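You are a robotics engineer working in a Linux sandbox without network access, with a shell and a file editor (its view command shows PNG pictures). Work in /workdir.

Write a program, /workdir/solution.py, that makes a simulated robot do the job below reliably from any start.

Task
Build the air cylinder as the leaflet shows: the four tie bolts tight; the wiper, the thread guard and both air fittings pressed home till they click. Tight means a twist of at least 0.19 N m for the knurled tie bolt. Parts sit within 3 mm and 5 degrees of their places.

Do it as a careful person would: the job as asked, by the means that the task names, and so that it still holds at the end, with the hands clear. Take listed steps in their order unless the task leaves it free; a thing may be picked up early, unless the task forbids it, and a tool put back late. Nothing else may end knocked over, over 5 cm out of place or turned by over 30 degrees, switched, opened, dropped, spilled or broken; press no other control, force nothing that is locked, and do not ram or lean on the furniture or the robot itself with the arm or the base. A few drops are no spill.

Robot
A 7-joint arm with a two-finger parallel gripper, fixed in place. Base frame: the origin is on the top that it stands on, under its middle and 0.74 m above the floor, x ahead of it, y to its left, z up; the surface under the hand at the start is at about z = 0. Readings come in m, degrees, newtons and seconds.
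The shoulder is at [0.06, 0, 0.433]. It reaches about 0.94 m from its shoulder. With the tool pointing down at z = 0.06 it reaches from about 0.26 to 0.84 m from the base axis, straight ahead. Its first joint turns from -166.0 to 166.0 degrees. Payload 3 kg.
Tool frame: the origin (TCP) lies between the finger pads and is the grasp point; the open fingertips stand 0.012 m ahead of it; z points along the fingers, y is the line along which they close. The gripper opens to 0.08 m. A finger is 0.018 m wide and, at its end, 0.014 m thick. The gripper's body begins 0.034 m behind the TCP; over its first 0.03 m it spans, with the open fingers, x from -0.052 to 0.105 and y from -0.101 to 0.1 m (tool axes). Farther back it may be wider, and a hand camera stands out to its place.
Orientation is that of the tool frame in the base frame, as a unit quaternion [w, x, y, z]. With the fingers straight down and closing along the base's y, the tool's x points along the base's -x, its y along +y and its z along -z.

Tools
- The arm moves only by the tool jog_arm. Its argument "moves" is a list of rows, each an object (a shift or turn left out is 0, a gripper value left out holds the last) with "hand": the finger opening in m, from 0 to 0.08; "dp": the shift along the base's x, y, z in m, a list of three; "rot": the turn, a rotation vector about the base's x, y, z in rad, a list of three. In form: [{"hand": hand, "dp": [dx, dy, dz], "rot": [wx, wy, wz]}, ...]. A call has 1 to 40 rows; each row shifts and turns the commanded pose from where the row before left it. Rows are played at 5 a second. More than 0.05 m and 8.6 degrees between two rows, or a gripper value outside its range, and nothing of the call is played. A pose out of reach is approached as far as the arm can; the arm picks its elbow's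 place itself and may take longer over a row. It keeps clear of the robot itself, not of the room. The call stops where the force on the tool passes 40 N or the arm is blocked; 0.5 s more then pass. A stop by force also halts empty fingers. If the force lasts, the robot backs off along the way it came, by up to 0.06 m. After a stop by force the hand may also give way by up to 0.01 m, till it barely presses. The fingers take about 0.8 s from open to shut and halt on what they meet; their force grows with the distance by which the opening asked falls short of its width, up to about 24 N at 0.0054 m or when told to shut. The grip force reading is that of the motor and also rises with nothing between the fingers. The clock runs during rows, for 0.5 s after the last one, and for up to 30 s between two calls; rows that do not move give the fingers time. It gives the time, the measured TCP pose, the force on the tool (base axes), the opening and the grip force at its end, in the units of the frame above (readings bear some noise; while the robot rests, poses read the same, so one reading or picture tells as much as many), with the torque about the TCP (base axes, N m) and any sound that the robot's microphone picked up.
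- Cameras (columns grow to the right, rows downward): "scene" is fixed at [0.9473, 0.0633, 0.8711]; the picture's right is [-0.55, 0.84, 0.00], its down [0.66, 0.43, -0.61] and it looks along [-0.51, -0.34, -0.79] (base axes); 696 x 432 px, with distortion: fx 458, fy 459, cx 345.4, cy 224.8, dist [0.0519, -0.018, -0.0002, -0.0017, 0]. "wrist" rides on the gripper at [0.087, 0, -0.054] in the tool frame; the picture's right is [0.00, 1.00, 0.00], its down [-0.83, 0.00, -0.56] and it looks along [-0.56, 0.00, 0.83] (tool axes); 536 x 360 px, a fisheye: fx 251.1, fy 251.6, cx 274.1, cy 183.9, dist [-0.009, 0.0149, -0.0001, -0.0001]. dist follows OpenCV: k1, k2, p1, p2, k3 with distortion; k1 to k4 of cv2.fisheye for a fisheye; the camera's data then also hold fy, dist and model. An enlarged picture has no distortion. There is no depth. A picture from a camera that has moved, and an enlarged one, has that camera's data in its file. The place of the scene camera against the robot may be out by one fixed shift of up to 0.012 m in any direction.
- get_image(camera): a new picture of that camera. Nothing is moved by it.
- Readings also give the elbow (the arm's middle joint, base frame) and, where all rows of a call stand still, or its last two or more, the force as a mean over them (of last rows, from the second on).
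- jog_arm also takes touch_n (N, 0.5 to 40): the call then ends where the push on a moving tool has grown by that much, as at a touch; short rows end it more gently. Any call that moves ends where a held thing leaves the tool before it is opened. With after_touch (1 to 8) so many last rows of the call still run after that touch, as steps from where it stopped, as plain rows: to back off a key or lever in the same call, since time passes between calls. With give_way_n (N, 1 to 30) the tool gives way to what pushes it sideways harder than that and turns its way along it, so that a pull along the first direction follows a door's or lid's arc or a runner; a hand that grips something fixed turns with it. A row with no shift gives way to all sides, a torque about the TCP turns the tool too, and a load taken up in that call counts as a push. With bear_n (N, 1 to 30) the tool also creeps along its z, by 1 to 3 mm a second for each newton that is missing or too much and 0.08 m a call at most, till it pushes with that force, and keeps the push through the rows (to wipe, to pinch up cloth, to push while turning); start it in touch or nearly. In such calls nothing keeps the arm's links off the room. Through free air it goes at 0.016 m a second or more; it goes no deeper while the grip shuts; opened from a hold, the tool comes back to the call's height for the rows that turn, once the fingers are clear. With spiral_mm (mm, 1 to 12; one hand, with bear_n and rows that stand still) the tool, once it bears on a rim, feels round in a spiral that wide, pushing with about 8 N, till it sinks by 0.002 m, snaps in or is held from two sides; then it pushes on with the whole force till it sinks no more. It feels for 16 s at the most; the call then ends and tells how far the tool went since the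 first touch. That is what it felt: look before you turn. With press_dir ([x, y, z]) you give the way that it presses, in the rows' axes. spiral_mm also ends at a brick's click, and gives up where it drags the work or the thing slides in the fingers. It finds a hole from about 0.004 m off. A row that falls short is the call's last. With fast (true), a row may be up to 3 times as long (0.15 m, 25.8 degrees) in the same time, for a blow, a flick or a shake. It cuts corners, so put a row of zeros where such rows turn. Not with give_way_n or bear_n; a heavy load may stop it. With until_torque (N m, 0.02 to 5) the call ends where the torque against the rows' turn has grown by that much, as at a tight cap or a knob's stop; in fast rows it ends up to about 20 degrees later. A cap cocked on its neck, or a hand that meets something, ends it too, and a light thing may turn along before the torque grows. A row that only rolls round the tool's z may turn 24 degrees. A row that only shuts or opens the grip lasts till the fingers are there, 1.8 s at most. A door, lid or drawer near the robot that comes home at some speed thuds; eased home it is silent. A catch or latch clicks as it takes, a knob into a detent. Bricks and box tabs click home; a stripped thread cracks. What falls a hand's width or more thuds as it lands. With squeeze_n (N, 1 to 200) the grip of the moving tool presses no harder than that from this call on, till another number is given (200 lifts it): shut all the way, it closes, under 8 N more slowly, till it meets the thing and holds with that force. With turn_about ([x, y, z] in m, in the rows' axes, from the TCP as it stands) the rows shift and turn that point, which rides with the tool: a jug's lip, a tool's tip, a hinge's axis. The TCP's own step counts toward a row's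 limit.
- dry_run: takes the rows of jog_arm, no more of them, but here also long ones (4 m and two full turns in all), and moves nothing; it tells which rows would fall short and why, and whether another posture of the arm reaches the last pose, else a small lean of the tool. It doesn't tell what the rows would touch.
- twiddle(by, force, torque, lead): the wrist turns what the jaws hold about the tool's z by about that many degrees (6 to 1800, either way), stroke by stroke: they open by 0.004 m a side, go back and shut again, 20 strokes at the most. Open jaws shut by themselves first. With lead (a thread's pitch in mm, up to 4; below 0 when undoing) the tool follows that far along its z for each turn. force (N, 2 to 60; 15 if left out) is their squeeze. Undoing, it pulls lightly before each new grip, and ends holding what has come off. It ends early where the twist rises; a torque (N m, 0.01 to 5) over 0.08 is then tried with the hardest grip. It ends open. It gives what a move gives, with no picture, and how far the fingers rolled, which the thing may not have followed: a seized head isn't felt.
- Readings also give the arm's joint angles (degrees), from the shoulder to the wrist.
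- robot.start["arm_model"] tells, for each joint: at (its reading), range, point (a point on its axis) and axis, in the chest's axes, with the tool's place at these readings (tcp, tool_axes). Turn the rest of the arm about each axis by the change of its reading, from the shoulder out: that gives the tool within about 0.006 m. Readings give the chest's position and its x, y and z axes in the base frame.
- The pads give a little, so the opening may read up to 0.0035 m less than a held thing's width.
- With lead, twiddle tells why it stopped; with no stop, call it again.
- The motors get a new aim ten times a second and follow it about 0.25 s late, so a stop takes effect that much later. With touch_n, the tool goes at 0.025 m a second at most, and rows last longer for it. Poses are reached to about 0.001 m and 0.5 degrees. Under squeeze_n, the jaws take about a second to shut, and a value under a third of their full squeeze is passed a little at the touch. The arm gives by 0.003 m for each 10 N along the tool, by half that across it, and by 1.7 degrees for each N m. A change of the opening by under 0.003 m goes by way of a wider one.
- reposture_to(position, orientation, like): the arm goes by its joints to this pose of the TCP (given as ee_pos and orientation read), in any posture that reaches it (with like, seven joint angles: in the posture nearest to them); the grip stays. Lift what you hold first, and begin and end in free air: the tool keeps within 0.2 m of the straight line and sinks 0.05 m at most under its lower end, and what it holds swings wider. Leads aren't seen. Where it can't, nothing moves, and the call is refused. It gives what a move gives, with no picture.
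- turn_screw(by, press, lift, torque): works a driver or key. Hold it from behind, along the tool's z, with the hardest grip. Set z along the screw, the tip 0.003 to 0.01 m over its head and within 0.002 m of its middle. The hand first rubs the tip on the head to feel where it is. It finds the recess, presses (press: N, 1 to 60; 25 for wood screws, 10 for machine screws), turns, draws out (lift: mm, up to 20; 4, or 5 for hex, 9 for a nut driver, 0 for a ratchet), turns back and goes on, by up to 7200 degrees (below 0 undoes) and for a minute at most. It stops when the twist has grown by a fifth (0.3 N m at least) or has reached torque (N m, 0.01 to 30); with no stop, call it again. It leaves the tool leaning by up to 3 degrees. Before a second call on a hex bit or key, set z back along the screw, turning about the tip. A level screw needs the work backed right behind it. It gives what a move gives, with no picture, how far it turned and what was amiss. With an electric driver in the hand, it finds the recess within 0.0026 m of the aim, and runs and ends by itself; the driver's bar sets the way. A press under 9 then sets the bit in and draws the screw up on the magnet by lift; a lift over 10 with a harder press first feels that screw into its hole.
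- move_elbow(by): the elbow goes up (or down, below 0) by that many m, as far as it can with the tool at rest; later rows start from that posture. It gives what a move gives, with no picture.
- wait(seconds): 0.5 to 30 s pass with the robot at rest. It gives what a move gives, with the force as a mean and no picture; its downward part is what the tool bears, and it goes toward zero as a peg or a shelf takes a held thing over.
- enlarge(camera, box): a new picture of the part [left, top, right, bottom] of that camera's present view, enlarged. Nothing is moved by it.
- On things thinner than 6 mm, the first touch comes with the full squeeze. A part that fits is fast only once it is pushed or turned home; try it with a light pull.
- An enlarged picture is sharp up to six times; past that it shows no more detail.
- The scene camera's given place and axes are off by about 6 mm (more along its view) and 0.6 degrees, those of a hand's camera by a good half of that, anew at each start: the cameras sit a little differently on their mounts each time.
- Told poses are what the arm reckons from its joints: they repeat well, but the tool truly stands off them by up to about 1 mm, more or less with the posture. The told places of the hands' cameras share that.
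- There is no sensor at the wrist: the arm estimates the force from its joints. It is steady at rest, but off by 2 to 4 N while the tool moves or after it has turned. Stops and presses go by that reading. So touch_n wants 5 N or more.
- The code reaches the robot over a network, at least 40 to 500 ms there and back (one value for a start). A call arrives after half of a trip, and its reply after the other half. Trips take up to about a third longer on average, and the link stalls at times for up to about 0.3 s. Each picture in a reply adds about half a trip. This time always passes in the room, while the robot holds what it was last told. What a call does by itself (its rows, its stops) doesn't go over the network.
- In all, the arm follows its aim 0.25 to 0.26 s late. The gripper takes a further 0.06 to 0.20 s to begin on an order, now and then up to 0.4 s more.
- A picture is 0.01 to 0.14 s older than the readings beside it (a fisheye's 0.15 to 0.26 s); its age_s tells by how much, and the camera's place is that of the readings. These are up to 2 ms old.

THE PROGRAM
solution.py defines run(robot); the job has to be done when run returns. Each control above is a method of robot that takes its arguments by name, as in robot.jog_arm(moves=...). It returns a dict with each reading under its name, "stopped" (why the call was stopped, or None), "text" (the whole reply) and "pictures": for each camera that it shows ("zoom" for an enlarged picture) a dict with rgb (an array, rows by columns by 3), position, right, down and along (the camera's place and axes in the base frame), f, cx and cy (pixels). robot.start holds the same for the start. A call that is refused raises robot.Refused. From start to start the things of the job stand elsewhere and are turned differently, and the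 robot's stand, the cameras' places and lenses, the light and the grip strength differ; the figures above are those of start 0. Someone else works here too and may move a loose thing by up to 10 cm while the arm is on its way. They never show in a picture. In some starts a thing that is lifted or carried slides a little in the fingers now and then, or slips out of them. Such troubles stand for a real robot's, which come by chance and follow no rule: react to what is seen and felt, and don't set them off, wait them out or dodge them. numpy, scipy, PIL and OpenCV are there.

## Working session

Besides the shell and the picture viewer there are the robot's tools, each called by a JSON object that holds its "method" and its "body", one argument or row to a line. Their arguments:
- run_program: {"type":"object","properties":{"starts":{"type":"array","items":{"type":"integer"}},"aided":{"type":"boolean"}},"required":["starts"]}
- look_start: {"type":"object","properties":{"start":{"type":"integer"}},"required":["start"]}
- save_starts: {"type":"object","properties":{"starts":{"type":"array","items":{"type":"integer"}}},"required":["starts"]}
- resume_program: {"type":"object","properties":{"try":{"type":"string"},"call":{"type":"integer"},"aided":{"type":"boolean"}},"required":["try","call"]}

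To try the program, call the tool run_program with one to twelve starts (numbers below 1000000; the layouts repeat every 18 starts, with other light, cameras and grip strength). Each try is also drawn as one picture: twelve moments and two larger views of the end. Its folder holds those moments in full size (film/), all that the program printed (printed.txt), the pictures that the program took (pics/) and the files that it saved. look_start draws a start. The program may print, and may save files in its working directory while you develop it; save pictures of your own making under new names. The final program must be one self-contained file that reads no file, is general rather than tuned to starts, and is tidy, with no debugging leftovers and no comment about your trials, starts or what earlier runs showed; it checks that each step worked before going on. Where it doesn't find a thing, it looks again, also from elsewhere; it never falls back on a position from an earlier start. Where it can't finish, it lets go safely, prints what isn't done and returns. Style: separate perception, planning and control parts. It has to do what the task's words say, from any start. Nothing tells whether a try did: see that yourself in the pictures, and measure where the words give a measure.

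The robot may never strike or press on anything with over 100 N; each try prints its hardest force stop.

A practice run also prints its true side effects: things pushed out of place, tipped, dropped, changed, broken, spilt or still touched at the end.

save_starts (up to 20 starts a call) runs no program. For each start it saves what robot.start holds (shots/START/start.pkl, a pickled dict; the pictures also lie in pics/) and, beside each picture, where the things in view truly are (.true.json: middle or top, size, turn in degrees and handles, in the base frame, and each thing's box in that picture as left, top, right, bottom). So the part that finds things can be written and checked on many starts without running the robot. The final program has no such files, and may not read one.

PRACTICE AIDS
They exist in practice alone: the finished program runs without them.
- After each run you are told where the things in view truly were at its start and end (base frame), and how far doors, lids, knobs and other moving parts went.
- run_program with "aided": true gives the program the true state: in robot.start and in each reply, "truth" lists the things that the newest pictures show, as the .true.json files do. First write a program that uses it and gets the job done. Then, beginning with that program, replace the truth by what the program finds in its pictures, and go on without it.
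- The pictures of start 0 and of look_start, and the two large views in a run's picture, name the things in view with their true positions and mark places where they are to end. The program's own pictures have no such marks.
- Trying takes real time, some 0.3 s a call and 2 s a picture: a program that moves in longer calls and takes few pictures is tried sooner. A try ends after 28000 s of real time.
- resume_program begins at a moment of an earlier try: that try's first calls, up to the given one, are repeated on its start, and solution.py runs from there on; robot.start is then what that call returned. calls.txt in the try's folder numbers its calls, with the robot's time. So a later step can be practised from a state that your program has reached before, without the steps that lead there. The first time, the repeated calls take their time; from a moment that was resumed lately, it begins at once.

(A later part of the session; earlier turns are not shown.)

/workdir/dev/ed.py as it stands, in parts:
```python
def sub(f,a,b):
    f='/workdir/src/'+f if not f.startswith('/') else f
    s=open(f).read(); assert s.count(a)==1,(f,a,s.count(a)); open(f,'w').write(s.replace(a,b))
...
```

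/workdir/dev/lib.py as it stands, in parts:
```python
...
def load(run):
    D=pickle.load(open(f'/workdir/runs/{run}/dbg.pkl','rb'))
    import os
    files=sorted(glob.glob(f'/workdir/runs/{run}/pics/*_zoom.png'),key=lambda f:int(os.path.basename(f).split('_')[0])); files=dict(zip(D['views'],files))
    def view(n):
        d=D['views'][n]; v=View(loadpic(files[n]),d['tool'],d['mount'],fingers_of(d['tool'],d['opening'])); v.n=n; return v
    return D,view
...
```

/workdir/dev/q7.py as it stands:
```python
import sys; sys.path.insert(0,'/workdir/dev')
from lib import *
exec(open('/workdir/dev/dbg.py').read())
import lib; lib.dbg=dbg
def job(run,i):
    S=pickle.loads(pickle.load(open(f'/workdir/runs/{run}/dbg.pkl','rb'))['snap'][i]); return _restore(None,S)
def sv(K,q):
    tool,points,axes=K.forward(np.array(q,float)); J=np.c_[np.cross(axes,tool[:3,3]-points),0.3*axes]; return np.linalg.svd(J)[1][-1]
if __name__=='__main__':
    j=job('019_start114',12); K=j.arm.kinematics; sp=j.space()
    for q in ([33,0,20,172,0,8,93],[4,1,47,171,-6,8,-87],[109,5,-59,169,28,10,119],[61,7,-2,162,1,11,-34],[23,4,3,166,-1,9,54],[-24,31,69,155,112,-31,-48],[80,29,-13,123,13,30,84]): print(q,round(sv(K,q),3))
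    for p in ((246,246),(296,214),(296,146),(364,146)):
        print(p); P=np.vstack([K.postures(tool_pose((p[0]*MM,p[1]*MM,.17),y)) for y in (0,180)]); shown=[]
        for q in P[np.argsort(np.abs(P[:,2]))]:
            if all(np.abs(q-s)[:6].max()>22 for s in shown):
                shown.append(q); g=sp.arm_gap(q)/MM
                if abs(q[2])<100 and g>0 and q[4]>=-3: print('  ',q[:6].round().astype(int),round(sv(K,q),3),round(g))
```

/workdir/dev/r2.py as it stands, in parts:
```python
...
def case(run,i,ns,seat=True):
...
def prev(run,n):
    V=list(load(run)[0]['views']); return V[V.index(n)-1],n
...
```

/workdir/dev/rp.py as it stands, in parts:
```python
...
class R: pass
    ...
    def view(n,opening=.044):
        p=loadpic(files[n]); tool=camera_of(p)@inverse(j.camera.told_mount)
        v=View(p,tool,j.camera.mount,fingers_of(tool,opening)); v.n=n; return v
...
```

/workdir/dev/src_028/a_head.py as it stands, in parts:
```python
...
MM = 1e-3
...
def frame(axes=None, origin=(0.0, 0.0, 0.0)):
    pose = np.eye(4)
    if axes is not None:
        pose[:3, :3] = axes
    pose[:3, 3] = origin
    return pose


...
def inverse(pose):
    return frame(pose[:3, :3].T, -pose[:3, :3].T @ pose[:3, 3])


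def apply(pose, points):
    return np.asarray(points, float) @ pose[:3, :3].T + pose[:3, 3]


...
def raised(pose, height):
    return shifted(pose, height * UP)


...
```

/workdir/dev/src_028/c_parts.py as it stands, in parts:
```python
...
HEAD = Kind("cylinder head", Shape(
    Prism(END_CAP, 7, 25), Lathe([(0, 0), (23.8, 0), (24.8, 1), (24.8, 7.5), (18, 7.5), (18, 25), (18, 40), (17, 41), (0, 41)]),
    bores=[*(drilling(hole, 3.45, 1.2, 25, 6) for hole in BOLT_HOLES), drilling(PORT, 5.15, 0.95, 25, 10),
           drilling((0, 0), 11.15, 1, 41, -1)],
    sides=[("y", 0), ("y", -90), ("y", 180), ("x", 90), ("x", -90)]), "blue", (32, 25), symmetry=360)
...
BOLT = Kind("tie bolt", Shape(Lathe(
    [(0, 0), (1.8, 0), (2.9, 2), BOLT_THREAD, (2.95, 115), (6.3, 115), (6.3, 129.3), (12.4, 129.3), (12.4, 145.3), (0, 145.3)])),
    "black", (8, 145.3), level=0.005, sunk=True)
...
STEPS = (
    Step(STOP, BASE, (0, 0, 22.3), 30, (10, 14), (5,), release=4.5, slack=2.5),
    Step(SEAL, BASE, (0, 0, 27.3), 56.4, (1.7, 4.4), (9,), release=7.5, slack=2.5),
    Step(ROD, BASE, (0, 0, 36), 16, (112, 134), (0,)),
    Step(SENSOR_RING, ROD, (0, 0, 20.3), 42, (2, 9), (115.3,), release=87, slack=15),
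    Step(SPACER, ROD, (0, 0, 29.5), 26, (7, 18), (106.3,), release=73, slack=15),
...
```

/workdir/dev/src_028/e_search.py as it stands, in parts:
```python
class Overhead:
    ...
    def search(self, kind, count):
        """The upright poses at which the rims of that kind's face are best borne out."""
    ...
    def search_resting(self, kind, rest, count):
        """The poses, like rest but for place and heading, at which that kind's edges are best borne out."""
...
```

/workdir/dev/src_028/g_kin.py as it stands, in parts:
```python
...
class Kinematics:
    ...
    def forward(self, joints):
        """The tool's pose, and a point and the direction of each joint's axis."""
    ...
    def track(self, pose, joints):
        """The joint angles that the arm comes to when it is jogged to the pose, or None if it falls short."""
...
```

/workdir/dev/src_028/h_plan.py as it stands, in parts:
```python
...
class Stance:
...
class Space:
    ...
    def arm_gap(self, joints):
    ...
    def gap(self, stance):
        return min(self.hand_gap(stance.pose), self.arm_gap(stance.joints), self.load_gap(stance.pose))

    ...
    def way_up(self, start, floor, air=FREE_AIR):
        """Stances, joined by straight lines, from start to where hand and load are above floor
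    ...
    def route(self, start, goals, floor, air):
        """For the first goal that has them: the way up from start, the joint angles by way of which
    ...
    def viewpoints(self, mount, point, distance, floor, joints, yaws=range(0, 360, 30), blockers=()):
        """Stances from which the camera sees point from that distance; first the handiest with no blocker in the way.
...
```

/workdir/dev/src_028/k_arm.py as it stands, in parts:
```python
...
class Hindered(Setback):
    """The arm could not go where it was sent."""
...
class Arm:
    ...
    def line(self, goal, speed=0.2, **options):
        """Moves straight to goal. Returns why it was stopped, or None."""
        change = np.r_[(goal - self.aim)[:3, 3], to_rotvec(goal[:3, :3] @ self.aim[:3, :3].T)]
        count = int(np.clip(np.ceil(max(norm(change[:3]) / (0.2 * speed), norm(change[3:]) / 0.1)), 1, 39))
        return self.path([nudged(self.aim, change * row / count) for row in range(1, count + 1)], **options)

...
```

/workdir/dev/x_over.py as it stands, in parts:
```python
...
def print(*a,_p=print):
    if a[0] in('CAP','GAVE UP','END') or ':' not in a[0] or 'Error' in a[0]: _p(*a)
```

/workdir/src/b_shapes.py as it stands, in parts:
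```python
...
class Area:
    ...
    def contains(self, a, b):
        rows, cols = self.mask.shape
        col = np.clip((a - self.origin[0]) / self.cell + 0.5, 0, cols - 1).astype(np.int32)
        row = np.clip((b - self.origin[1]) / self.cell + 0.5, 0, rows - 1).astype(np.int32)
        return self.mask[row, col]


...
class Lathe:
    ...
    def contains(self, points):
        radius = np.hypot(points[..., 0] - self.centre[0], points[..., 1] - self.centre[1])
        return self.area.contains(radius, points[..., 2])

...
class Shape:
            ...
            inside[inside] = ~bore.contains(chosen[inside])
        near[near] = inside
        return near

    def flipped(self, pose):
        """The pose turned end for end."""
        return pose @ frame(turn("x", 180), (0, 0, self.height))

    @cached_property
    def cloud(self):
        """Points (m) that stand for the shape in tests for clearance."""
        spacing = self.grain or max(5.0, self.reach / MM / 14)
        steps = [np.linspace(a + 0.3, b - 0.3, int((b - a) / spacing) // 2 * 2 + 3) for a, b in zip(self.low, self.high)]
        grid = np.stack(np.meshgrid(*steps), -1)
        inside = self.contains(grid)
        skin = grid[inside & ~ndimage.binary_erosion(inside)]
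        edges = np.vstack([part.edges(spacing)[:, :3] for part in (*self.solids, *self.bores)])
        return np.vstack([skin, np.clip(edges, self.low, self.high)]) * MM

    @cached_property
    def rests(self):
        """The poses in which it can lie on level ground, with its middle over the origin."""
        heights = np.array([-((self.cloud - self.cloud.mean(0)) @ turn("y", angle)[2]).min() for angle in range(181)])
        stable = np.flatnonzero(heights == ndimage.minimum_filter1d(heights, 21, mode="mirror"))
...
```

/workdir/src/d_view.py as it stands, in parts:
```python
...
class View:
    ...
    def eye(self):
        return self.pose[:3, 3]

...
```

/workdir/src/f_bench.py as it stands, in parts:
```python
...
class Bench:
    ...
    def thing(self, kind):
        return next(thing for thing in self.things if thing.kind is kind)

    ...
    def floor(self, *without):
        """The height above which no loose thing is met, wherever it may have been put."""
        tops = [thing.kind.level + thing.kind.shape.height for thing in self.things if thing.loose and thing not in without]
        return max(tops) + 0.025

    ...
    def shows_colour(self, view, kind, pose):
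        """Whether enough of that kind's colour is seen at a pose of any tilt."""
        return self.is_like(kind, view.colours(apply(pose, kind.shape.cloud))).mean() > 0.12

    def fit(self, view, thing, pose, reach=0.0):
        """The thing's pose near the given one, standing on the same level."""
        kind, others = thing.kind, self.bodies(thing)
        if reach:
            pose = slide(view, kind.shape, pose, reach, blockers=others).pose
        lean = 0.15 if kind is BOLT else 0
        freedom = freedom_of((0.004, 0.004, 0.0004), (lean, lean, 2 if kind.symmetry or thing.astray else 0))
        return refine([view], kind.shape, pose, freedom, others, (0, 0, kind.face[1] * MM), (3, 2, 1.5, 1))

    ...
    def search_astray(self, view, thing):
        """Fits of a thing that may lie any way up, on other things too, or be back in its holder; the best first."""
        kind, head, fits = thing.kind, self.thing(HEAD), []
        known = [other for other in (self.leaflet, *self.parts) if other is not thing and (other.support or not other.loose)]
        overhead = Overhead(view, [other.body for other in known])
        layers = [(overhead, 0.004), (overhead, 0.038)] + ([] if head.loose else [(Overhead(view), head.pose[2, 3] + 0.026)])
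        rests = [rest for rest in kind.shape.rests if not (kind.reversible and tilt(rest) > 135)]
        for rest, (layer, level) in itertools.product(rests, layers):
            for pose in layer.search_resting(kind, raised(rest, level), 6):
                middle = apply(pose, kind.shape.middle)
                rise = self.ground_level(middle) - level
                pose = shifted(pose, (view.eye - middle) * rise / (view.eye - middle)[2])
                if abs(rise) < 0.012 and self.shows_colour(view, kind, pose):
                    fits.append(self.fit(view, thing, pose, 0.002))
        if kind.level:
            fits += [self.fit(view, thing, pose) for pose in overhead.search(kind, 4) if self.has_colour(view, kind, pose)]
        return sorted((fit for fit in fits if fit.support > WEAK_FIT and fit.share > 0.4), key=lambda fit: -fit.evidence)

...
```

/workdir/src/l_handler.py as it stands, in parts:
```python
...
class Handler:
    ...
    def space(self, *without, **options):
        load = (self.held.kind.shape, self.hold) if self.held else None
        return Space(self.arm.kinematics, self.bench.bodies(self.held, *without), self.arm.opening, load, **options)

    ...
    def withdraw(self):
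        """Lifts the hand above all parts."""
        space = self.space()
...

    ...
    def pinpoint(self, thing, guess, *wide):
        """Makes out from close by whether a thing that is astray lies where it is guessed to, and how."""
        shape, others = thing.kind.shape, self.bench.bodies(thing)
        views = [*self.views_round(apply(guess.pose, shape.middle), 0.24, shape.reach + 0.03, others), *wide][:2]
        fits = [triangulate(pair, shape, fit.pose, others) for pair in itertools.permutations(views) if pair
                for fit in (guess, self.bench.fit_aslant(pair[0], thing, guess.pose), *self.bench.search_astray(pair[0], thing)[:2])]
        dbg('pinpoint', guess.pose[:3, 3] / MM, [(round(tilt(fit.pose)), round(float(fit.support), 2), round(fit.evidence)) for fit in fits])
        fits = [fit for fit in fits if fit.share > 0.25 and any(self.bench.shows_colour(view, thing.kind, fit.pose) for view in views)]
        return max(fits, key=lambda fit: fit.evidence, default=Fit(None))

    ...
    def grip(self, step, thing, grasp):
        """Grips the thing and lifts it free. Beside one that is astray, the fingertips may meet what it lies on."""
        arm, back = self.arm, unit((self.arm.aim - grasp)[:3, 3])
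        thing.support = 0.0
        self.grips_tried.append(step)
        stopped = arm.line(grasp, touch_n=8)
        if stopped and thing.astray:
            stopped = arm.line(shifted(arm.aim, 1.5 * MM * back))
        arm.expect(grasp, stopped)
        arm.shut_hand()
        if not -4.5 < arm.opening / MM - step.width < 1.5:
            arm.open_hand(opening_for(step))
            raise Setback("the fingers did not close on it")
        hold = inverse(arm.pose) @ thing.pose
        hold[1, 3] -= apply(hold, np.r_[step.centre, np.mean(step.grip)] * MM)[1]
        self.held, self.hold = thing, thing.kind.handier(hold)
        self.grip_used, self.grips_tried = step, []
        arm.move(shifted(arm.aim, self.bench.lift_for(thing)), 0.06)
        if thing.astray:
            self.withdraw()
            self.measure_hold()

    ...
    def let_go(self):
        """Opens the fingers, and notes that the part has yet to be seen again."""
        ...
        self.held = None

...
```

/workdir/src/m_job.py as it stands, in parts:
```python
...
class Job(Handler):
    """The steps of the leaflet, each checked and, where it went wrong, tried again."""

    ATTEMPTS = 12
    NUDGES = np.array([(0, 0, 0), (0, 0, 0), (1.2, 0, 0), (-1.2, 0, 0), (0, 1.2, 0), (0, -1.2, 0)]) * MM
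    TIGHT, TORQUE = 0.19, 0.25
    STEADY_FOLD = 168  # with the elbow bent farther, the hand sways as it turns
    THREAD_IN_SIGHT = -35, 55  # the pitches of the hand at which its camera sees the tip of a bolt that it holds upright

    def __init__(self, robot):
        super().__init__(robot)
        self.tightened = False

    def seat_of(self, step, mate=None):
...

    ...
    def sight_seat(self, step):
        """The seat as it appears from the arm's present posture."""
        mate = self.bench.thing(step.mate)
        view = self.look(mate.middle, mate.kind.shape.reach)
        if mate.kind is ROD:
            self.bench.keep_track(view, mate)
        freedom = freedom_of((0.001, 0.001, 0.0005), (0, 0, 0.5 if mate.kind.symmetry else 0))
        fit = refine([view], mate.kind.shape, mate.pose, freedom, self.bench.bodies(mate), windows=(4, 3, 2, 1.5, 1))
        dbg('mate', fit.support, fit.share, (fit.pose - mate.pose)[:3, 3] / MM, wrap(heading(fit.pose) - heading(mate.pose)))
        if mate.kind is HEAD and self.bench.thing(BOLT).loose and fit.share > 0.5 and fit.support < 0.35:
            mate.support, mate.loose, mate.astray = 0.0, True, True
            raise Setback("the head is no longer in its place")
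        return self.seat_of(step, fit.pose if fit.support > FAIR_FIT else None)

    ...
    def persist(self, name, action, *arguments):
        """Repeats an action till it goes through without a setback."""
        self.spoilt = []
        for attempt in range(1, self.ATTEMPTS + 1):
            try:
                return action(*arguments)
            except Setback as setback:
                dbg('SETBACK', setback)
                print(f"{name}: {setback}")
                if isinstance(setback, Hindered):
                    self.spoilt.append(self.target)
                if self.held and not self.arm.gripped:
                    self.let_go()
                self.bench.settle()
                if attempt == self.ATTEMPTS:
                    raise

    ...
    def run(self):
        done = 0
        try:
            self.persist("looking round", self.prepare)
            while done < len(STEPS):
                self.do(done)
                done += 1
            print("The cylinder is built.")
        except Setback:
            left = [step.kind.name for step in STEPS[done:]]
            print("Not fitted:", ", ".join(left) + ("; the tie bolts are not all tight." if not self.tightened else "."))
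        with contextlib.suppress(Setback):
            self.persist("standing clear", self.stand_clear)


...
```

```bash
cd /workdir && f(){ sed -n "$2" runs/031_start$1/log.txt | grep -v "wait" | sed 's/-> t=[0-9.]* //; s/F=[^]]*]//; s/box=.*//; s/STOPPED.*changed by.*/TOUCH/' | cut -c1-150 | tr '\n' '~' | sed 's/enlarge ~ */E /g' | tr '~' '\n'; echo; }; f 224 '440,492p;540,549p' | grep -v reposture;  f 226 '566,604p' | grep -v reposture
```

```text
344 jog_arm n=2 dp=[0.0, 0.0, 0.0] hand=20.0 p=[363.4, 364.3, 307.1]  w=20.1 g=0.1
345 E seated 0.2075575422055203 0.7777777777777778 [ 0.19 -0.31 -4.08] 26.418261528461823 0.0
348 E seated 0.1482333072474928 0.7574468085106383 [-0.05 -0.33 -2.29] 28.213405865676258 0.0
351 E seated 0.11432757212859372 0.7863247863247863 [ 0.05 -0.45 -1.21] 29.29110021912641 0.0
357 E pinpoint [363.74 364.93  32.5 ] [(3, 0.48, 52), (15, 0.28, -30), (89, 0.47, 36), (93, 0.44, 28), (6, 0.63, 113), (166, 0.27, -37)]
358 jog_arm n=2 dp=[0.0, 0.0, 0.0] hand=38.8 p=[387.1, 400.1, 269.4]  w=39.1 g=0.1
361 E 362 E close look 0.5178585682231308 [ 0.03 -0.78 -0.24] 5.525551099728714 pitch 10.003298725836702
363 jog_arm n=2 dp=[-1.0, -1.7, -7.1] p=[370.5, 370.7, 207.6]  w=39.1 g=0.1
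364 jog_arm touch_n=8 n=2 dp=[-3.3, -3.7, -27.6] p=[367.6, 367.0, 179.8]  w=39.1 g=0.1
365 jog_arm n=2 dp=[0.0, 0.0, 0.0] hand=0.0 p=[367.6, 367.0, 179.9]  w=23.6 g=44.1
366 jog_arm n=11 dp=[8.4, 6.8, 111.9] p=[374.9, 373.8, 291.7]  w=23.6 g=43.8
367 jog_arm n=4 dp=[0.0, 0.0, 59.5] p=[375.2, 374.8, 353.0]  w=23.2 g=43.8
368 E hold 0.5492682880245088 [36.14  1.35 -5.89] 19.688570450338933
370 jog_arm n=5 dp=[0.0, 0.0, -73.9] p=[364.5, 366.2, 308.4]  w=23.2 g=43.9
371 E hold 0.559976727179246 [ 24.69  -1.16 -12.14] 30.8934027004694
372 E mate 0.051274056007551236 0.6241217798594848 [-0.69  0.89 -0.23] -0.8371921224983225
373 jog_arm n=3 dp=[0.5, 1.0, -4.8] p=[365.3, 367.6, 303.7]  w=23.2 g=43.8 q=[49, 15, 3, 116, -5, 79, -186]
374 jog_arm touch_n=7 n=18 dp=[0.0, 0.0, -131.3] p=[365.8, 367.4, 262.1]  w=23.2 g=43.8 TOUCH
    down [ 0.68  0.23 85.44]
375 jog_arm touch_n=13 n=10 dp=[0.0, 0.0, -8.0] p=[365.8, 368.2, 256.8]  w=23.2 g=44.3
376 jog_arm touch_n=7 n=12 dp=[0.0, 0.0, -81.4] p=[366.1, 368.1, 250.6]  w=23.2 g=44.4 TOUCH
    down [ 0.98  0.93 73.94]
377 jog_arm touch_n=13 n=10 dp=[0.0, 0.0, -8.0] p=[366.4, 369.2, 246.5]  w=23.2 g=44.1
378 jog_arm touch_n=7 n=12 dp=[0.0, 0.0, -69.9] p=[366.6, 369.7, 243.6]  w=23.2 g=44.0 TOUCH
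    down [ 1.48  2.53 66.94]
379 jog_arm touch_n=13 n=10 dp=[0.0, 0.0, -8.0] p=[366.5, 370.1, 239.1]  w=23.2 g=43.6
    down [ 1.38  2.93 62.44]
    CAUGHT
380 jog_arm touch_n=15 n=10 dp=[0.0, 0.0, 8.0] p=[366.8, 370.0, 245.0]  w=23.2 g=43.8
381 jog_arm touch_n=15 n=14 dp=[0.0, 0.0, 64.4] p=[367.3, 370.0, 309.4]  w=23.2 g=43.8
382 E hold 0.5650319481453978 [ 32.25  -0.55 -25.55] 47.72384607766621
409 jog_arm touch_n=7 n=18 dp=[0.0, 0.0, -131.3] p=[367.9, 373.5, 287.5]  w=23.2 g=44.8 TOUCH
    down [  2.25   3.25 112.19]
    down [  2.25   3.25 112.19]
    CAUGHT
410 jog_arm touch_n=15 n=10 dp=[0.0, 0.0, 8.0] p=[367.5, 372.9, 295.5]  w=23.2 g=44.3
411 jog_arm touch_n=15 n=4 dp=[0.0, 0.0, 11.1] p=[367.5, 373.0, 306.5]  w=23.2 g=43.8
    SETBACK it did not go in
412 jog_arm n=5 dp=[0.0, 0.0, 73.5] p=[367.6, 373.1, 380.1]  w=23.2 g=43.9
    SETBACK it slipped out of the fingers

    DROP D 0
444 jog_arm n=6 dp=[0.0, 0.0, -13.2] hand=0.0 p=[501.8, 35.5, 215.0]  w=0.0 g=18.1
445 jog_arm n=2 dp=[0.0, 0.0, 0.0] hand=0.0 p=[501.8, 35.5, 215.1]  w=0.0 g=18.9
    SETBACK it slipped out of the fingers
446 jog_arm n=2 dp=[0.0, 0.0, 0.0] hand=20.0 p=[501.7, 35.5, 215.0]  w=20.0 g=0.0
447 E seated 0.5869428228525873 0.7945205479452054 [ 0.03 -0.21  1.37] 151.1734321484786 0.0
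448 jog_arm n=2 dp=[0.0, 0.0, 6.4] p=[501.7, 35.4, 221.4]  w=20.0 g=0.1
449 jog_arm n=2 dp=[0.0, 0.0, 0.0] hand=58.0 p=[501.7, 35.4, 221.3]  w=58.0 g=0.0
452 E 453 jog_arm n=2 dp=[0.0, 0.0, -8.6] p=[501.8, 35.4, 203.0]  w=58.0 g=0.0
454 E close look 0.5816329239588934 [-0.02 -0.18 -0.03] 0.0 pitch -0.0
455 jog_arm n=2 dp=[-0.0, -0.2, -7.2] p=[501.8, 35.7, 195.6]  w=58.0 g=0.0
456 jog_arm touch_n=8 n=2 dp=[0.0, 0.0, -28.8] p=[501.5, 35.2, 167.3]  w=58.0 g=0.1
457 jog_arm n=2 dp=[0.0, 0.0, 0.0] hand=0.0 p=[501.5, 35.2, 167.3]  w=42.9 g=23.0
458 jog_arm n=2 dp=[0.0, 0.0, 8.0] p=[501.3, 35.4, 174.8]  w=42.9 g=23.1
459 jog_arm n=5 dp=[0.0, 0.0, 76.1] p=[501.3, 34.8, 251.0]  w=0.0 g=17.7 STOPPED<stopped in row 5: the held thing left the tool; the commanded pose is
    SETBACK it slipped out of the fingers
460 jog_arm n=2 dp=[0.0, 0.0, 0.0] hand=20.0 p=[501.3, 34.8, 251.0]  w=20.0 g=0.1
461 E seated 0.09400691817045669 0.8742690058479532 [0.08 0.19 0.07] 149.86527001011322 0.0
464 E seated 0.15058403298684261 1.0 [ 0.04  0.27 19.04] 168.83853094777186 0.0
467 E seated 0.1412607185903104 1.0 [ 0.13 -0.   19.92] 169.7196573913321 0.0
473 E pinpoint [501.71  35.48 151.8 ] [(5, 0.24, -38), (38, 0.62, 140), (11, 0.16, -81), (38, 0.63, 146)]
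```

```bash
cd /workdir && cat > dev/r5.py <<'E'
import glob,collections
R=collections.defaultdict(list); S=collections.Counter()
for f in glob.glob('/workdir/runs/02[4567]*/log.txt'):
    i=None
    for l in open(f):
        if l.startswith('    ====='): i=l.split()[-1]
        if l.startswith('    mate'): w=l.split(); R[i].append((round(float(w[1]),2),round(float(w[2]),2)))
for i in R:
    if i in ('8','9','10','11','12','proper','13','14','15'): print(i,len(R[i]),sorted(R[i])[:4])
E
python3 dev/r5.py; python3 dev/slips.py 2>&1 | tail -45 | cut -c1-170
```

```text
8 33 [(0.67, 0.96), (0.67, 0.96), (0.69, 0.95), (0.69, 0.96)]
9 32 [(0.59, 0.87), (0.62, 0.84), (0.63, 0.89), (0.64, 0.83)]
10 32 [(0.65, 0.79), (0.66, 0.76), (0.67, 0.82), (0.67, 0.87)]
11 32 [(0.63, 0.7), (0.65, 0.71), (0.65, 0.72), (0.66, 0.7)]
12 414 [(0.59, 0.74), (0.61, 0.64), (0.61, 0.74), (0.61, 0.74)]
proper 32 [(0.63, 0.52), (0.63, 0.67), (0.64, 0.65), (0.64, 0.69)]
13 33 [(0.68, 0.54), (0.68, 0.55), (0.68, 0.55), (0.69, 0.54)]
14 32 [(0.63, 0.43), (0.64, 0.4), (0.65, 0.43), (0.66, 0.42)]
15 40 [(0.76, 0.37), (0.77, 0.37), (0.77, 0.37), (0.77, 0.37)]
0
```

```bash
cd /workdir && cat > dev/r4.py <<'E'
exec(open('/workdir/dev/q7.py').read().split("if __name__")[0])
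run='031_start222'; j=job(run,15); D,view=load(run); K=j.arm.kinematics
T=D['views'][602]['tool']; q=K.track(T,np.array([-108, 33, 116, 171, -54, 37, -31.])); print(q)
j.arm.pose=j.arm.aim=T; j.arm.joints=q; j.arm.opening=.02
t=j.bench.parts[15]; t.pose=frame(None,(.33,.118,0)); t.support=0; t.astray=True
sp=j.space(); seat=j.seat_of(STEPS[15]); fl=j.bench.floor(); print(fl)
V=list(itertools.islice(sp.viewpoints(j.camera.mount,apply(seat,t.kind.shape.middle),.2,fl,q,yaws=range(0,180,30)),12))
up,vias,down=sp.route(j.arm.stance,V,fl,.02); print(len(up),vias,len(down),down[0].joints,down[0].pose[:3,3])
for s in np.linspace(0,1,11):
    x=q+(down[0].joints-q)*s; P=K.forward(x)[0]; print(x.round(),(P[:3,3]/MM).round(),round(sp.gap(Stance(P,x))/MM))
E
python3 dev/r4.py; sed -n 768,772p runs/031_start222/log.txt | cut -c1-200; grep "^603\|^ *603" runs/031_start222/calls.txt | cut -c1-400
```

```text
[-107.91   33.01  116.05  171.06  -53.3    37.87  -30.87]
0.086
    SETBACK the arm fell short (the force on the tool passed its limit at 54 N (the readings are from after the stop); the commanded pose is now the measured one)
604 wait seconds=0.5 -> t=1463.8 p=[341.4, 168.1, 201.2] F=[3.5, -1.6, 6.1] w=24.0 g=0.1 | stops so far: 2, the hardest at 54 N
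605 enlarge box=[193, 56, 301, 164]
    seated 0.12023413281175173 0.9316239316239316 [ 0.6   0.   -2.22] 126.57721708959798 0.0
606 jog_arm n=2 dp=[0.0, 0.0, 23.9] -> t=1466.0 p=[340.3, 167.4, 223.8] F=[0.6, -1.3, 2.6] w=24.2 g=0.0 | stops so far: 2, the hardest at 54 N
603 1464.2 s enlargeTraceback (most recent call last):
  File "/workdir/dev/r4.py", line 8, in <module>
    up,vias,down=sp.route(j.arm.stance,V,fl,.02); print(len(up),vias,len(down),down[0].joints,down[0].pose[:3,3])
    ^^^^^^^^^^^^
TypeError: cannot unpack non-iterable NoneType object
```

```bash
cd /workdir && sed -i 's/V,fl,.02)/V,*j.SCANT)/' dev/r4.py && cat >> dev/r4.py <<'E'
print(sp.gap(j.arm.stance), [sp.way_up(j.arm.stance,h,.02) is not None for h in np.arange(fl,.3,.04)])
x=np.array([-76, 20, 93, 164, -28, 27, -30.]); P=K.forward(x)[0]; print(P[:3,3],sp.gap(Stance(P,x)),sp.arm_gap(x))
E
python3 dev/r4.py; cat dev/slips.py
```

```text
[-107.91   33.01  116.05  171.06  -53.3    37.87  -30.87]
0.086
1 [array([ 10.75, -10.  ,   0.  , 135.  ,   0.  ,  55.  , -30.87])] 1 [ 26.11 -24.64  -0.33 171.29  -0.27  33.34 -34.  ] [0.34 0.14 0.27]
[-108.   33.  116.  171.  -53.   38.  -31.] [330. 118. 237.] 43
[-95.  27. 104. 171. -48.  37. -31.] [294. 120. 198.] 8
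[-81.  21.  93. 171. -43.  37. -31.] [265. 109. 170.] 1
[-68.  16.  81. 171. -37.  37. -32.] [248.  90. 152.] -2
[-54.  10.  69. 171. -32.  36. -32.] [246.  70. 146.] 0
[-41.   4.  58. 171. -27.  36. -32.] [255.  55. 150.] 12
[-27.  -2.  46. 171. -21.  35. -33.] [274.  49. 163.] 18
[-14.  -7.  35. 171. -16.  35. -33.] [297.  55. 183.] 20
[ -1. -13.  23. 171. -11.  34. -33.] [318.  73. 210.] 38
[ 13. -19.  11. 171.  -6.  34. -34.] [334. 101. 240.] 45
[ 26. -25.  -0. 171.  -0.  33. -34.] [340. 136. 272.] 87
0.043144499828189596 [True, True, True, True, True, True]
[0.34 0.17 0.2 ] -0.0003233745227644476 0.3471567022186691
import sys,re,pickle,glob,os,numpy as np
KEY={0:'end stop',1:'barrel seal',2:'piston',3:'sensor',4:'spacer',5:'bumper',6:'cylinder barrel',7:'head',12:'bush',13:'wiper',14:'guard',15:'yellow air',16:'green air'}
nr=0
for d in sorted(glob.glob('/workdir/runs/0*')):
    r=os.path.basename(d)
    if not any(r.startswith(a) for a in sys.argv[1:]) or not os.path.exists(d+'/log.txt'): continue
    D=pickle.load(open(d+'/dbg.pkl','rb')); T=D.get('truth',{}); nr+=1
    built='is built' in open(d+'/printed.txt').read()
    step=-1;n=0;last=None;prev=None
    for l in open(d+'/log.txt'):
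        if '=====' in l and l.split()[-1].isdigit(): step=int(l.split()[-1])
        elif l[:1].isdigit():
            n=int(l.split()[0])
            if 'p=[' in l: prev,last=last,l
        elif 'SETBACK' in l and ('slipped' in l or 'left the' in l):
            z=lambda s:float(re.search(r' p=\[(.*?)\]',s)[1].split(',')[2])
            k=KEY.get(step,'bolt'); pos=None
            p=[float(x) for x in re.search(r' p=\[(.*?)\]',last)[1].split(',')]
            for m in range(n,n+8):
                for t in T.get(m,[]):
                    if k in t['name'] and 'rest' not in t['name'] and k!='bolt': pos=t
            print(r[:3],r[9:],k[:10],'swing' if 'repost' in last else 'jog',f'{z(prev):.0f}->{z(last):.0f}', '' if pos is None else f"d={np.hypot(pos['centre'][0]*1000-p[0],pos['centre'][1]*1000-p[1]):.0f} z={pos['centre'][2]*1000:.0f} t{pos['tilt']}",'' if built else 'FAIL')
print(nr)
```

```bash
cd /workdir && python3 dev/slips.py 019 021 023 024 025 026 027 2>&1 | tail -50 | cut -c1-100 | paste - - 
```

```text
019 110 yellow air swing 114->114  	019 111 sensor jog 189->189 d=66 z=5 t0 FAIL
019 111 sensor jog 23->215 d=111 z=5 t180 FAIL	019 111 spacer jog 193->193 d=69 z=9 t0 FAIL
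019 111 bumper jog 189->189 d=73 z=5 t0 FAIL	019 111 bolt jog 320->320  FAIL
019 111 bolt jog 320->320  FAIL	019 111 bush jog 208->208 d=71 z=14 t0 FAIL
019 111 wiper jog 191->191 d=47 z=9 t180 FAIL	019 111 guard jog 194->194 d=203 z=10 t180 FAIL
019 111 yellow air jog 204->204  FAIL	019 111 green air jog 208->208 d=66 z=56 t0 FAIL
019 112 bolt jog 149->192  	019 112 green air swing 257->257 d=240 z=9 t90 
019 115 end stop jog 165->165 d=6 z=7 t0 FAIL	019 115 barrel sea jog 150->150 d=9 z=12 t0 FAIL
019 115 sensor jog 189->189 d=69 z=5 t0 FAIL	019 115 head jog 102->102 d=55 z=21 t0 FAIL
019 117 end stop jog 197->197 d=85 z=7 t0 FAIL	019 117 barrel sea jog 188->188 d=76 z=12 t0 FAIL
019 117 piston jog 301->301 d=78 z=75 t0 FAIL	019 117 cylinder b jog 255->255 d=78 z=45 t0 FAIL
019 117 head jog 53->164 d=26 z=21 t0 FAIL	019 118 piston jog 133->299 d=1 z=75 t0 
019 118 piston swing 299->299 d=1 z=75 t0 	019 120 piston jog 284->284 d=2 z=75 t0 FAIL
019 120 cylinder b jog 155->155 d=3 z=45 t0 FAIL	019 120 head jog 139->139 d=31 z=21 t0 FAIL
019 120 bolt jog 296->296  FAIL	019 120 wiper jog 96->96 d=8 z=9 t0 FAIL
019 120 guard jog 98->98 d=19 z=9 t89 FAIL	019 120 green air jog 119->119 d=40 z=45 t0 FAIL
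019 122 barrel sea jog 172->172 d=2 z=12 t0 FAIL	019 122 piston jog 298->298 d=67 z=75 t0 FAIL
019 122 spacer jog 106->106 d=6 z=9 t0 FAIL	019 122 cylinder b jog 89->217 d=3 z=45 t0 FAIL
019 122 bolt jog 231->231  FAIL	019 122 bush jog 106->106 d=26 z=14 t0 FAIL
019 122 green air jog 98->98 d=58 z=56 t0 FAIL	024 160 barrel sea swing 190->190 d=2044 z=-712 t90 FAIL
024 161 spacer swing 228->205 d=85 z=14 t96 FAIL	024 162 head jog 54->53 d=11 z=21 t0 
026 174 barrel sea jog 33->79 d=11 z=12 t0 	026 174 bolt jog 192->312  
026 177 bolt jog 149->192  	026 178 bolt jog 150->192  
027 188 yellow air jog 59->78  	027 188 green air jog 82->221 d=26 z=49 t90 
027 200 spacer jog 28->224 d=54 z=9 t180 	61
```

```bash
cd /workdir/dev && cat > e1.py <<'E'
from ed import *
sub('b_shapes.py','''    @cached_property
    def rests(self):''','''    @cached_property
    def filling(self):
        """Points (m) spread evenly through its material."""
        grid = np.stack(np.meshgrid(*np.linspace(self.low, self.high, 16).T), -1)
        return grid[self.contains(grid)] * MM

    @cached_property
    def rests(self):''')
sub('f_bench.py','''    def fit(self, view, thing, pose, reach=0.0):''','''    def has_room(self, thing, pose):
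        """Whether a thing at that pose would lie mostly outside all others whose places are known."""
        known = [other.body for other in self.things if other is not thing and (other.support or not other.loose)]
        return all(shape.contains(apply(inverse(at) @ pose, thing.kind.shape.filling) / MM).mean() < 0.45 for shape, at in known)

    def fit(self, view, thing, pose, reach=0.0):''')
sub('f_bench.py','''            for pose in layer.search_resting(kind, raised(rest, level), 6):
''','''            below_eye = level + apply(rest, kind.shape.cloud)[:, 2].max() < view.eye[2] - 0.03
            for pose in layer.search_resting(kind, raised(rest, level), 6) if below_eye else ():
''')
sub('l_handler.py','''        fits = [fit for fit in fits if fit.share > 0.25 and any(self.bench.shows_colour(view, thing.kind, fit.pose) for view in views)]
''','''        fits = [fit for fit in fits if fit.share > 0.25 and self.bench.has_room(thing, fit.pose)
                and any(self.bench.shows_colour(view, thing.kind, fit.pose) for view in views)]
''')
sub('l_handler.py','''        if thing.astray:
            self.withdraw()
''','''        if (arm.aim - arm.pose)[2, 3] > 5 * MM:
            arm.line(arm.pose)
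            self.let_go()
            raise Hindered("it does not come free")
        if thing.astray:
            self.withdraw()
''')
sub('m_job.py','''        if mate.kind is HEAD and self.bench.thing(BOLT).loose and fit.share > 0.5 and fit.support < 0.35:
            mate.support, mate.loose, mate.astray = 0.0, True, True
''','''        if mate.kind is HEAD and fit.share > 0.5 and fit.support < 0.35:
            if self.bench.thing(BOLT).loose:
                mate.support, mate.loose, mate.astray = 0.0, True, True
''')
sub('m_job.py','''    ATTEMPTS = 12
''','''    ATTEMPTS = 12
    TROUBLES = Setback, IndexError, ValueError, cv2.error  # a view with nothing usable in it is a setback too
''')
sub('m_job.py',"except Setback as setback","except self.TROUBLES as setback")
sub('m_job.py',"except Setback:","except self.TROUBLES:")
sub('m_job.py',"suppress(Setback)","suppress(*self.TROUBLES)")
E
python3 e1.py; cat > r4.py <<'E'
exec(open('/workdir/dev/r2.py').read().split("if __name__=='__main__':\n  for")[0])
print([len(s.kind.shape.filling) for s in STEPS])
j=job('031_start222',15)
for s,t in zip(STEPS,j.bench.parts):
    known=[o.body for o in j.bench.things if o is not t and (o.support or not o.loose)]
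    print(round(max(sh.contains(apply(inverse(at)@t.pose,t.kind.shape.filling)/MM).mean() for sh,at in known),2),end=' ')
print()
import re
for run,i,a in (('217',7,'332.59'),('220',7,'327.7 '),('220',7,'330.12')):
    L=open(f'/workdir/runs/031_start{run}/log.txt').read().splitlines(); k=next(k for k,l in enumerate(L) if 'pinpoint ['+a in l)
    case('031_start'+run,i,prev('031_start'+run,int(L[k-1].split()[0])),a=='330.12')
import glob
E=[]
for f in glob.glob('/workdir/runs/0[23]*/log.txt'):
    L=[l for l in open(f) if 'jog_arm' in l and ' p=' in l]
    for a,b in zip(L,L[1:]):
        if 'hand=0.0' in a and 'n=2 dp=[0.0, 0.0, 0.0]' in a and 'STOP' not in b and 'hand' not in b:
            z=lambda s,k=' p':float(re.search(k+r'=\[(.*?)\]',s)[1].split(',')[2])
            E.append((round(z(b,'dp')-z(b)+z(a),1),f[14:26],b.split()[0]))
print(len(E),sorted(E)[-8:])
E
python3 r4.py | cut -c1-300; grep -B12 Traceback ../runs/031_start225/log.txt | cut -c1-150 | tail -8
```

```text
[2392, 824, 376, 1944, 1344, 1664, 448, 1188, 392, 392, 392, 392, 840, 920, 1464, 1760, 1760]
0.36 0.0 0.0 0.0 0.0 0.0 0.01 0.0 0.0 0.0 0.0 0.0 0.03 0.0 0.0 0.17 0.17 
    pinpoint [330.49 479.72  43.29] [(179, 0.67, 218), (180, 0.67, 204), (179, 0.67, 215), (179, 0.67, 216), (178, 0.39, 30)]
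031_start217 7 70.1 0.38724078592103856 0.6473684210526316 (array([312.79, 479.48,  43.1 ]), 177.84810991365313)
    pinpoint [330.21 380.83  10.98] [(0, 0.68, 214), (0, 0.68, 229), (0, 0.68, 214), (180, 0.73, 247), (11, 0.37, 14), (1, 0.7, 208)]
031_start220 7 69.1 0.3669843967396644 0.6362586605080831 (array([312.41, 379.61,  52.23]), 11.388511497759737)
    pinpoint [330.12 380.34 116.8 ] [(179, 0.27, -15), (9, 0.21, -36), (5, 0.19, -31), (11, 0.25, -19)]
031_start220 7 16.8 0.0 0.0 None
1372 [(77.3, '022_start147', '399'), (77.6, '022_start144', '432'), (77.9, '022_start157', '345'), (81.4, '031_start213', '646'), (82.6, '031_start213', '623'), (94.3, '031_start226', '502'), (94.4, '031_start226', '479'), (96.0, '031_start226', '602')]
    candidate 0.4880347379548199 30.174393716923632 86.00553169796132
320 reposture_to  -> t=662.5 p=[390.0, -326.0, 189.1] F=[-3.1, -1.0, -1.7] w=0.0 g=27.1 q=[-44, 15, -3, 140, 29, 33, -132]
321 wait seconds=0.5 -> t=663.6 p=[390.0, -325.7, 189.2] F=[-3.0, -1.0, -1.9] w=0.0 g=26.7
322 enlarge box=[178, 16, 372, 210]
323 reposture_to  -> t=666.0 p=[439.4, -315.1, 188.7] F=[-2.5, -0.8, -1.4] w=0.0 g=26.6 q=[-39, 21, 0, 128, -3, 46, -187]
324 wait seconds=0.5 -> t=667.0 p=[439.4, -315.1, 189.0] F=[-2.7, -0.6, -1.4] w=0.0 g=26.4
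325 enlarge box=[177, 17, 371, 211]
Traceback (most recent call last):
```

```bash
cd /workdir/dev && cat > r5.py <<'E'
import glob,re
E=[]
for f in glob.glob('/workdir/runs/0[23]*/log.txt'):
    L=[l for l in open(f) if ' p=' in l]
    for a,b in zip(L,L[1:]):
        if 'hand=0.0' in a and 'n=2 dp=[0.0, 0.0, 0.0]' in a and 'w=0.0' not in a and 'STOP' not in b and 'hand' not in b and 'jog' in b:
            z=lambda s,k=' p':float(re.search(k+r'=\[(.*?)\]',s)[1].split(',')[2])
            E.append((round(z(b,'dp')-z(b)+z(a),1),f[14:26],b.split()[0],z(b,'dp')))
print(len(E),sorted(E)[-10:])
E
python3 r5.py; cd ..; grep -n "=====\|DROP\|SETBACK" runs/031_start213/log.txt | tail -14 | cut -c1-110;  grep -n "DROP\|SETBACK\|pinp" runs/031_start225/log.txt | tail -8 | cut -c1-200; sed -n '400,412p' runs/031_start220/log.txt | cut -c1-160 | grep "^   "
```

```text
1320 [(1.3, '030_start219', '536', 2.0), (1.3, '030_start226', '111', 8.0), (1.5, '031_start218', '354', 2.0), (1.7, '030_start226', '309', 43.0), (1.8, '026_start175', '180', 2.0), (2.0, '030_start219', '330', 8.0), (2.1, '031_start218', '364', 2.0), (2.2, '026_start170', '195', 8.0), (7.9, '031_start220', '497', 8.0), (8.0, '031_start217', '435', 8.0)]
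550:    SETBACK it slipped out of the fingers
554:    ===== cylinder barrel 6
573:    DROP O 77
576:    SETBACK it slipped out of the fingers
697:    ===== cylinder head 7
716:    DROP D 0
719:    SETBACK it slipped out of the fingers
723:    ===== tie bolt 8
740:    DROP O 17
743:    SETBACK it slipped out of the fingers
771:    SETBACK it first had to be pushed to where there is room
799:    SETBACK it first had to be pushed to where there is room
822:    SETBACK it first had to be pushed to where there is room
845:    SETBACK it first had to be pushed to where there is room
349:    pinpoint [ 525.92 -142.84    3.33] [(92, 0.39, 14), (103, 0.68, 4), (90, 0.34, -4), (84, 0.41, 6)]
360:    pinpoint [ 408.15 -176.51  155.29] [(164, 0.36, 4), (13, 0.23, -38), (96, 0.47, 29), (96, 0.45, 22), (171, 0.15, -77), (155, 0.29, -17)]
372:    pinpoint [ 341.3  -154.14  155.32] [(12, 0.24, -50), (32, 0.22, -46), (7, 0.17, -70), (10, 0.21, -63), (96, 0.44, 25), (94, 0.41, 17)]
384:    pinpoint [ 337.24 -167.46    3.35] [(88, 0.28, -15), (92, 0.55, 17), (82, 0.66, 43), (99, 0.28, -21), (106, 0.28, -17), (180, 0.3, -20)]
389:    SETBACK it is out of the hand's reach
400:    pinpoint [ 395.27 -294.39    3.33] [(92, 0.45, 34), (124, 0.48, 29), (93, 0.45, 34), (106, 0.34, -1), (91, 0.38, 13), (91, 0.47, 35)]
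439:    best = best_supported([best, self.pinpoint(thing, fit, view)])
441:  File "solution.py", line 1733, in pinpoint
    candidate 0.8499117653044536 51.49091182635872 0.0
    pinpoint [606.24 745.27  -0.02] [(180, 0.85, 199), (180, 0.85, 199), (180, 0.85, 199), (89, 0.5, 59), (180, 0.85, 199), (180, 0.85, 199), (180, 0.85, 199), 
    SETBACK it is out of the hand's reach
```

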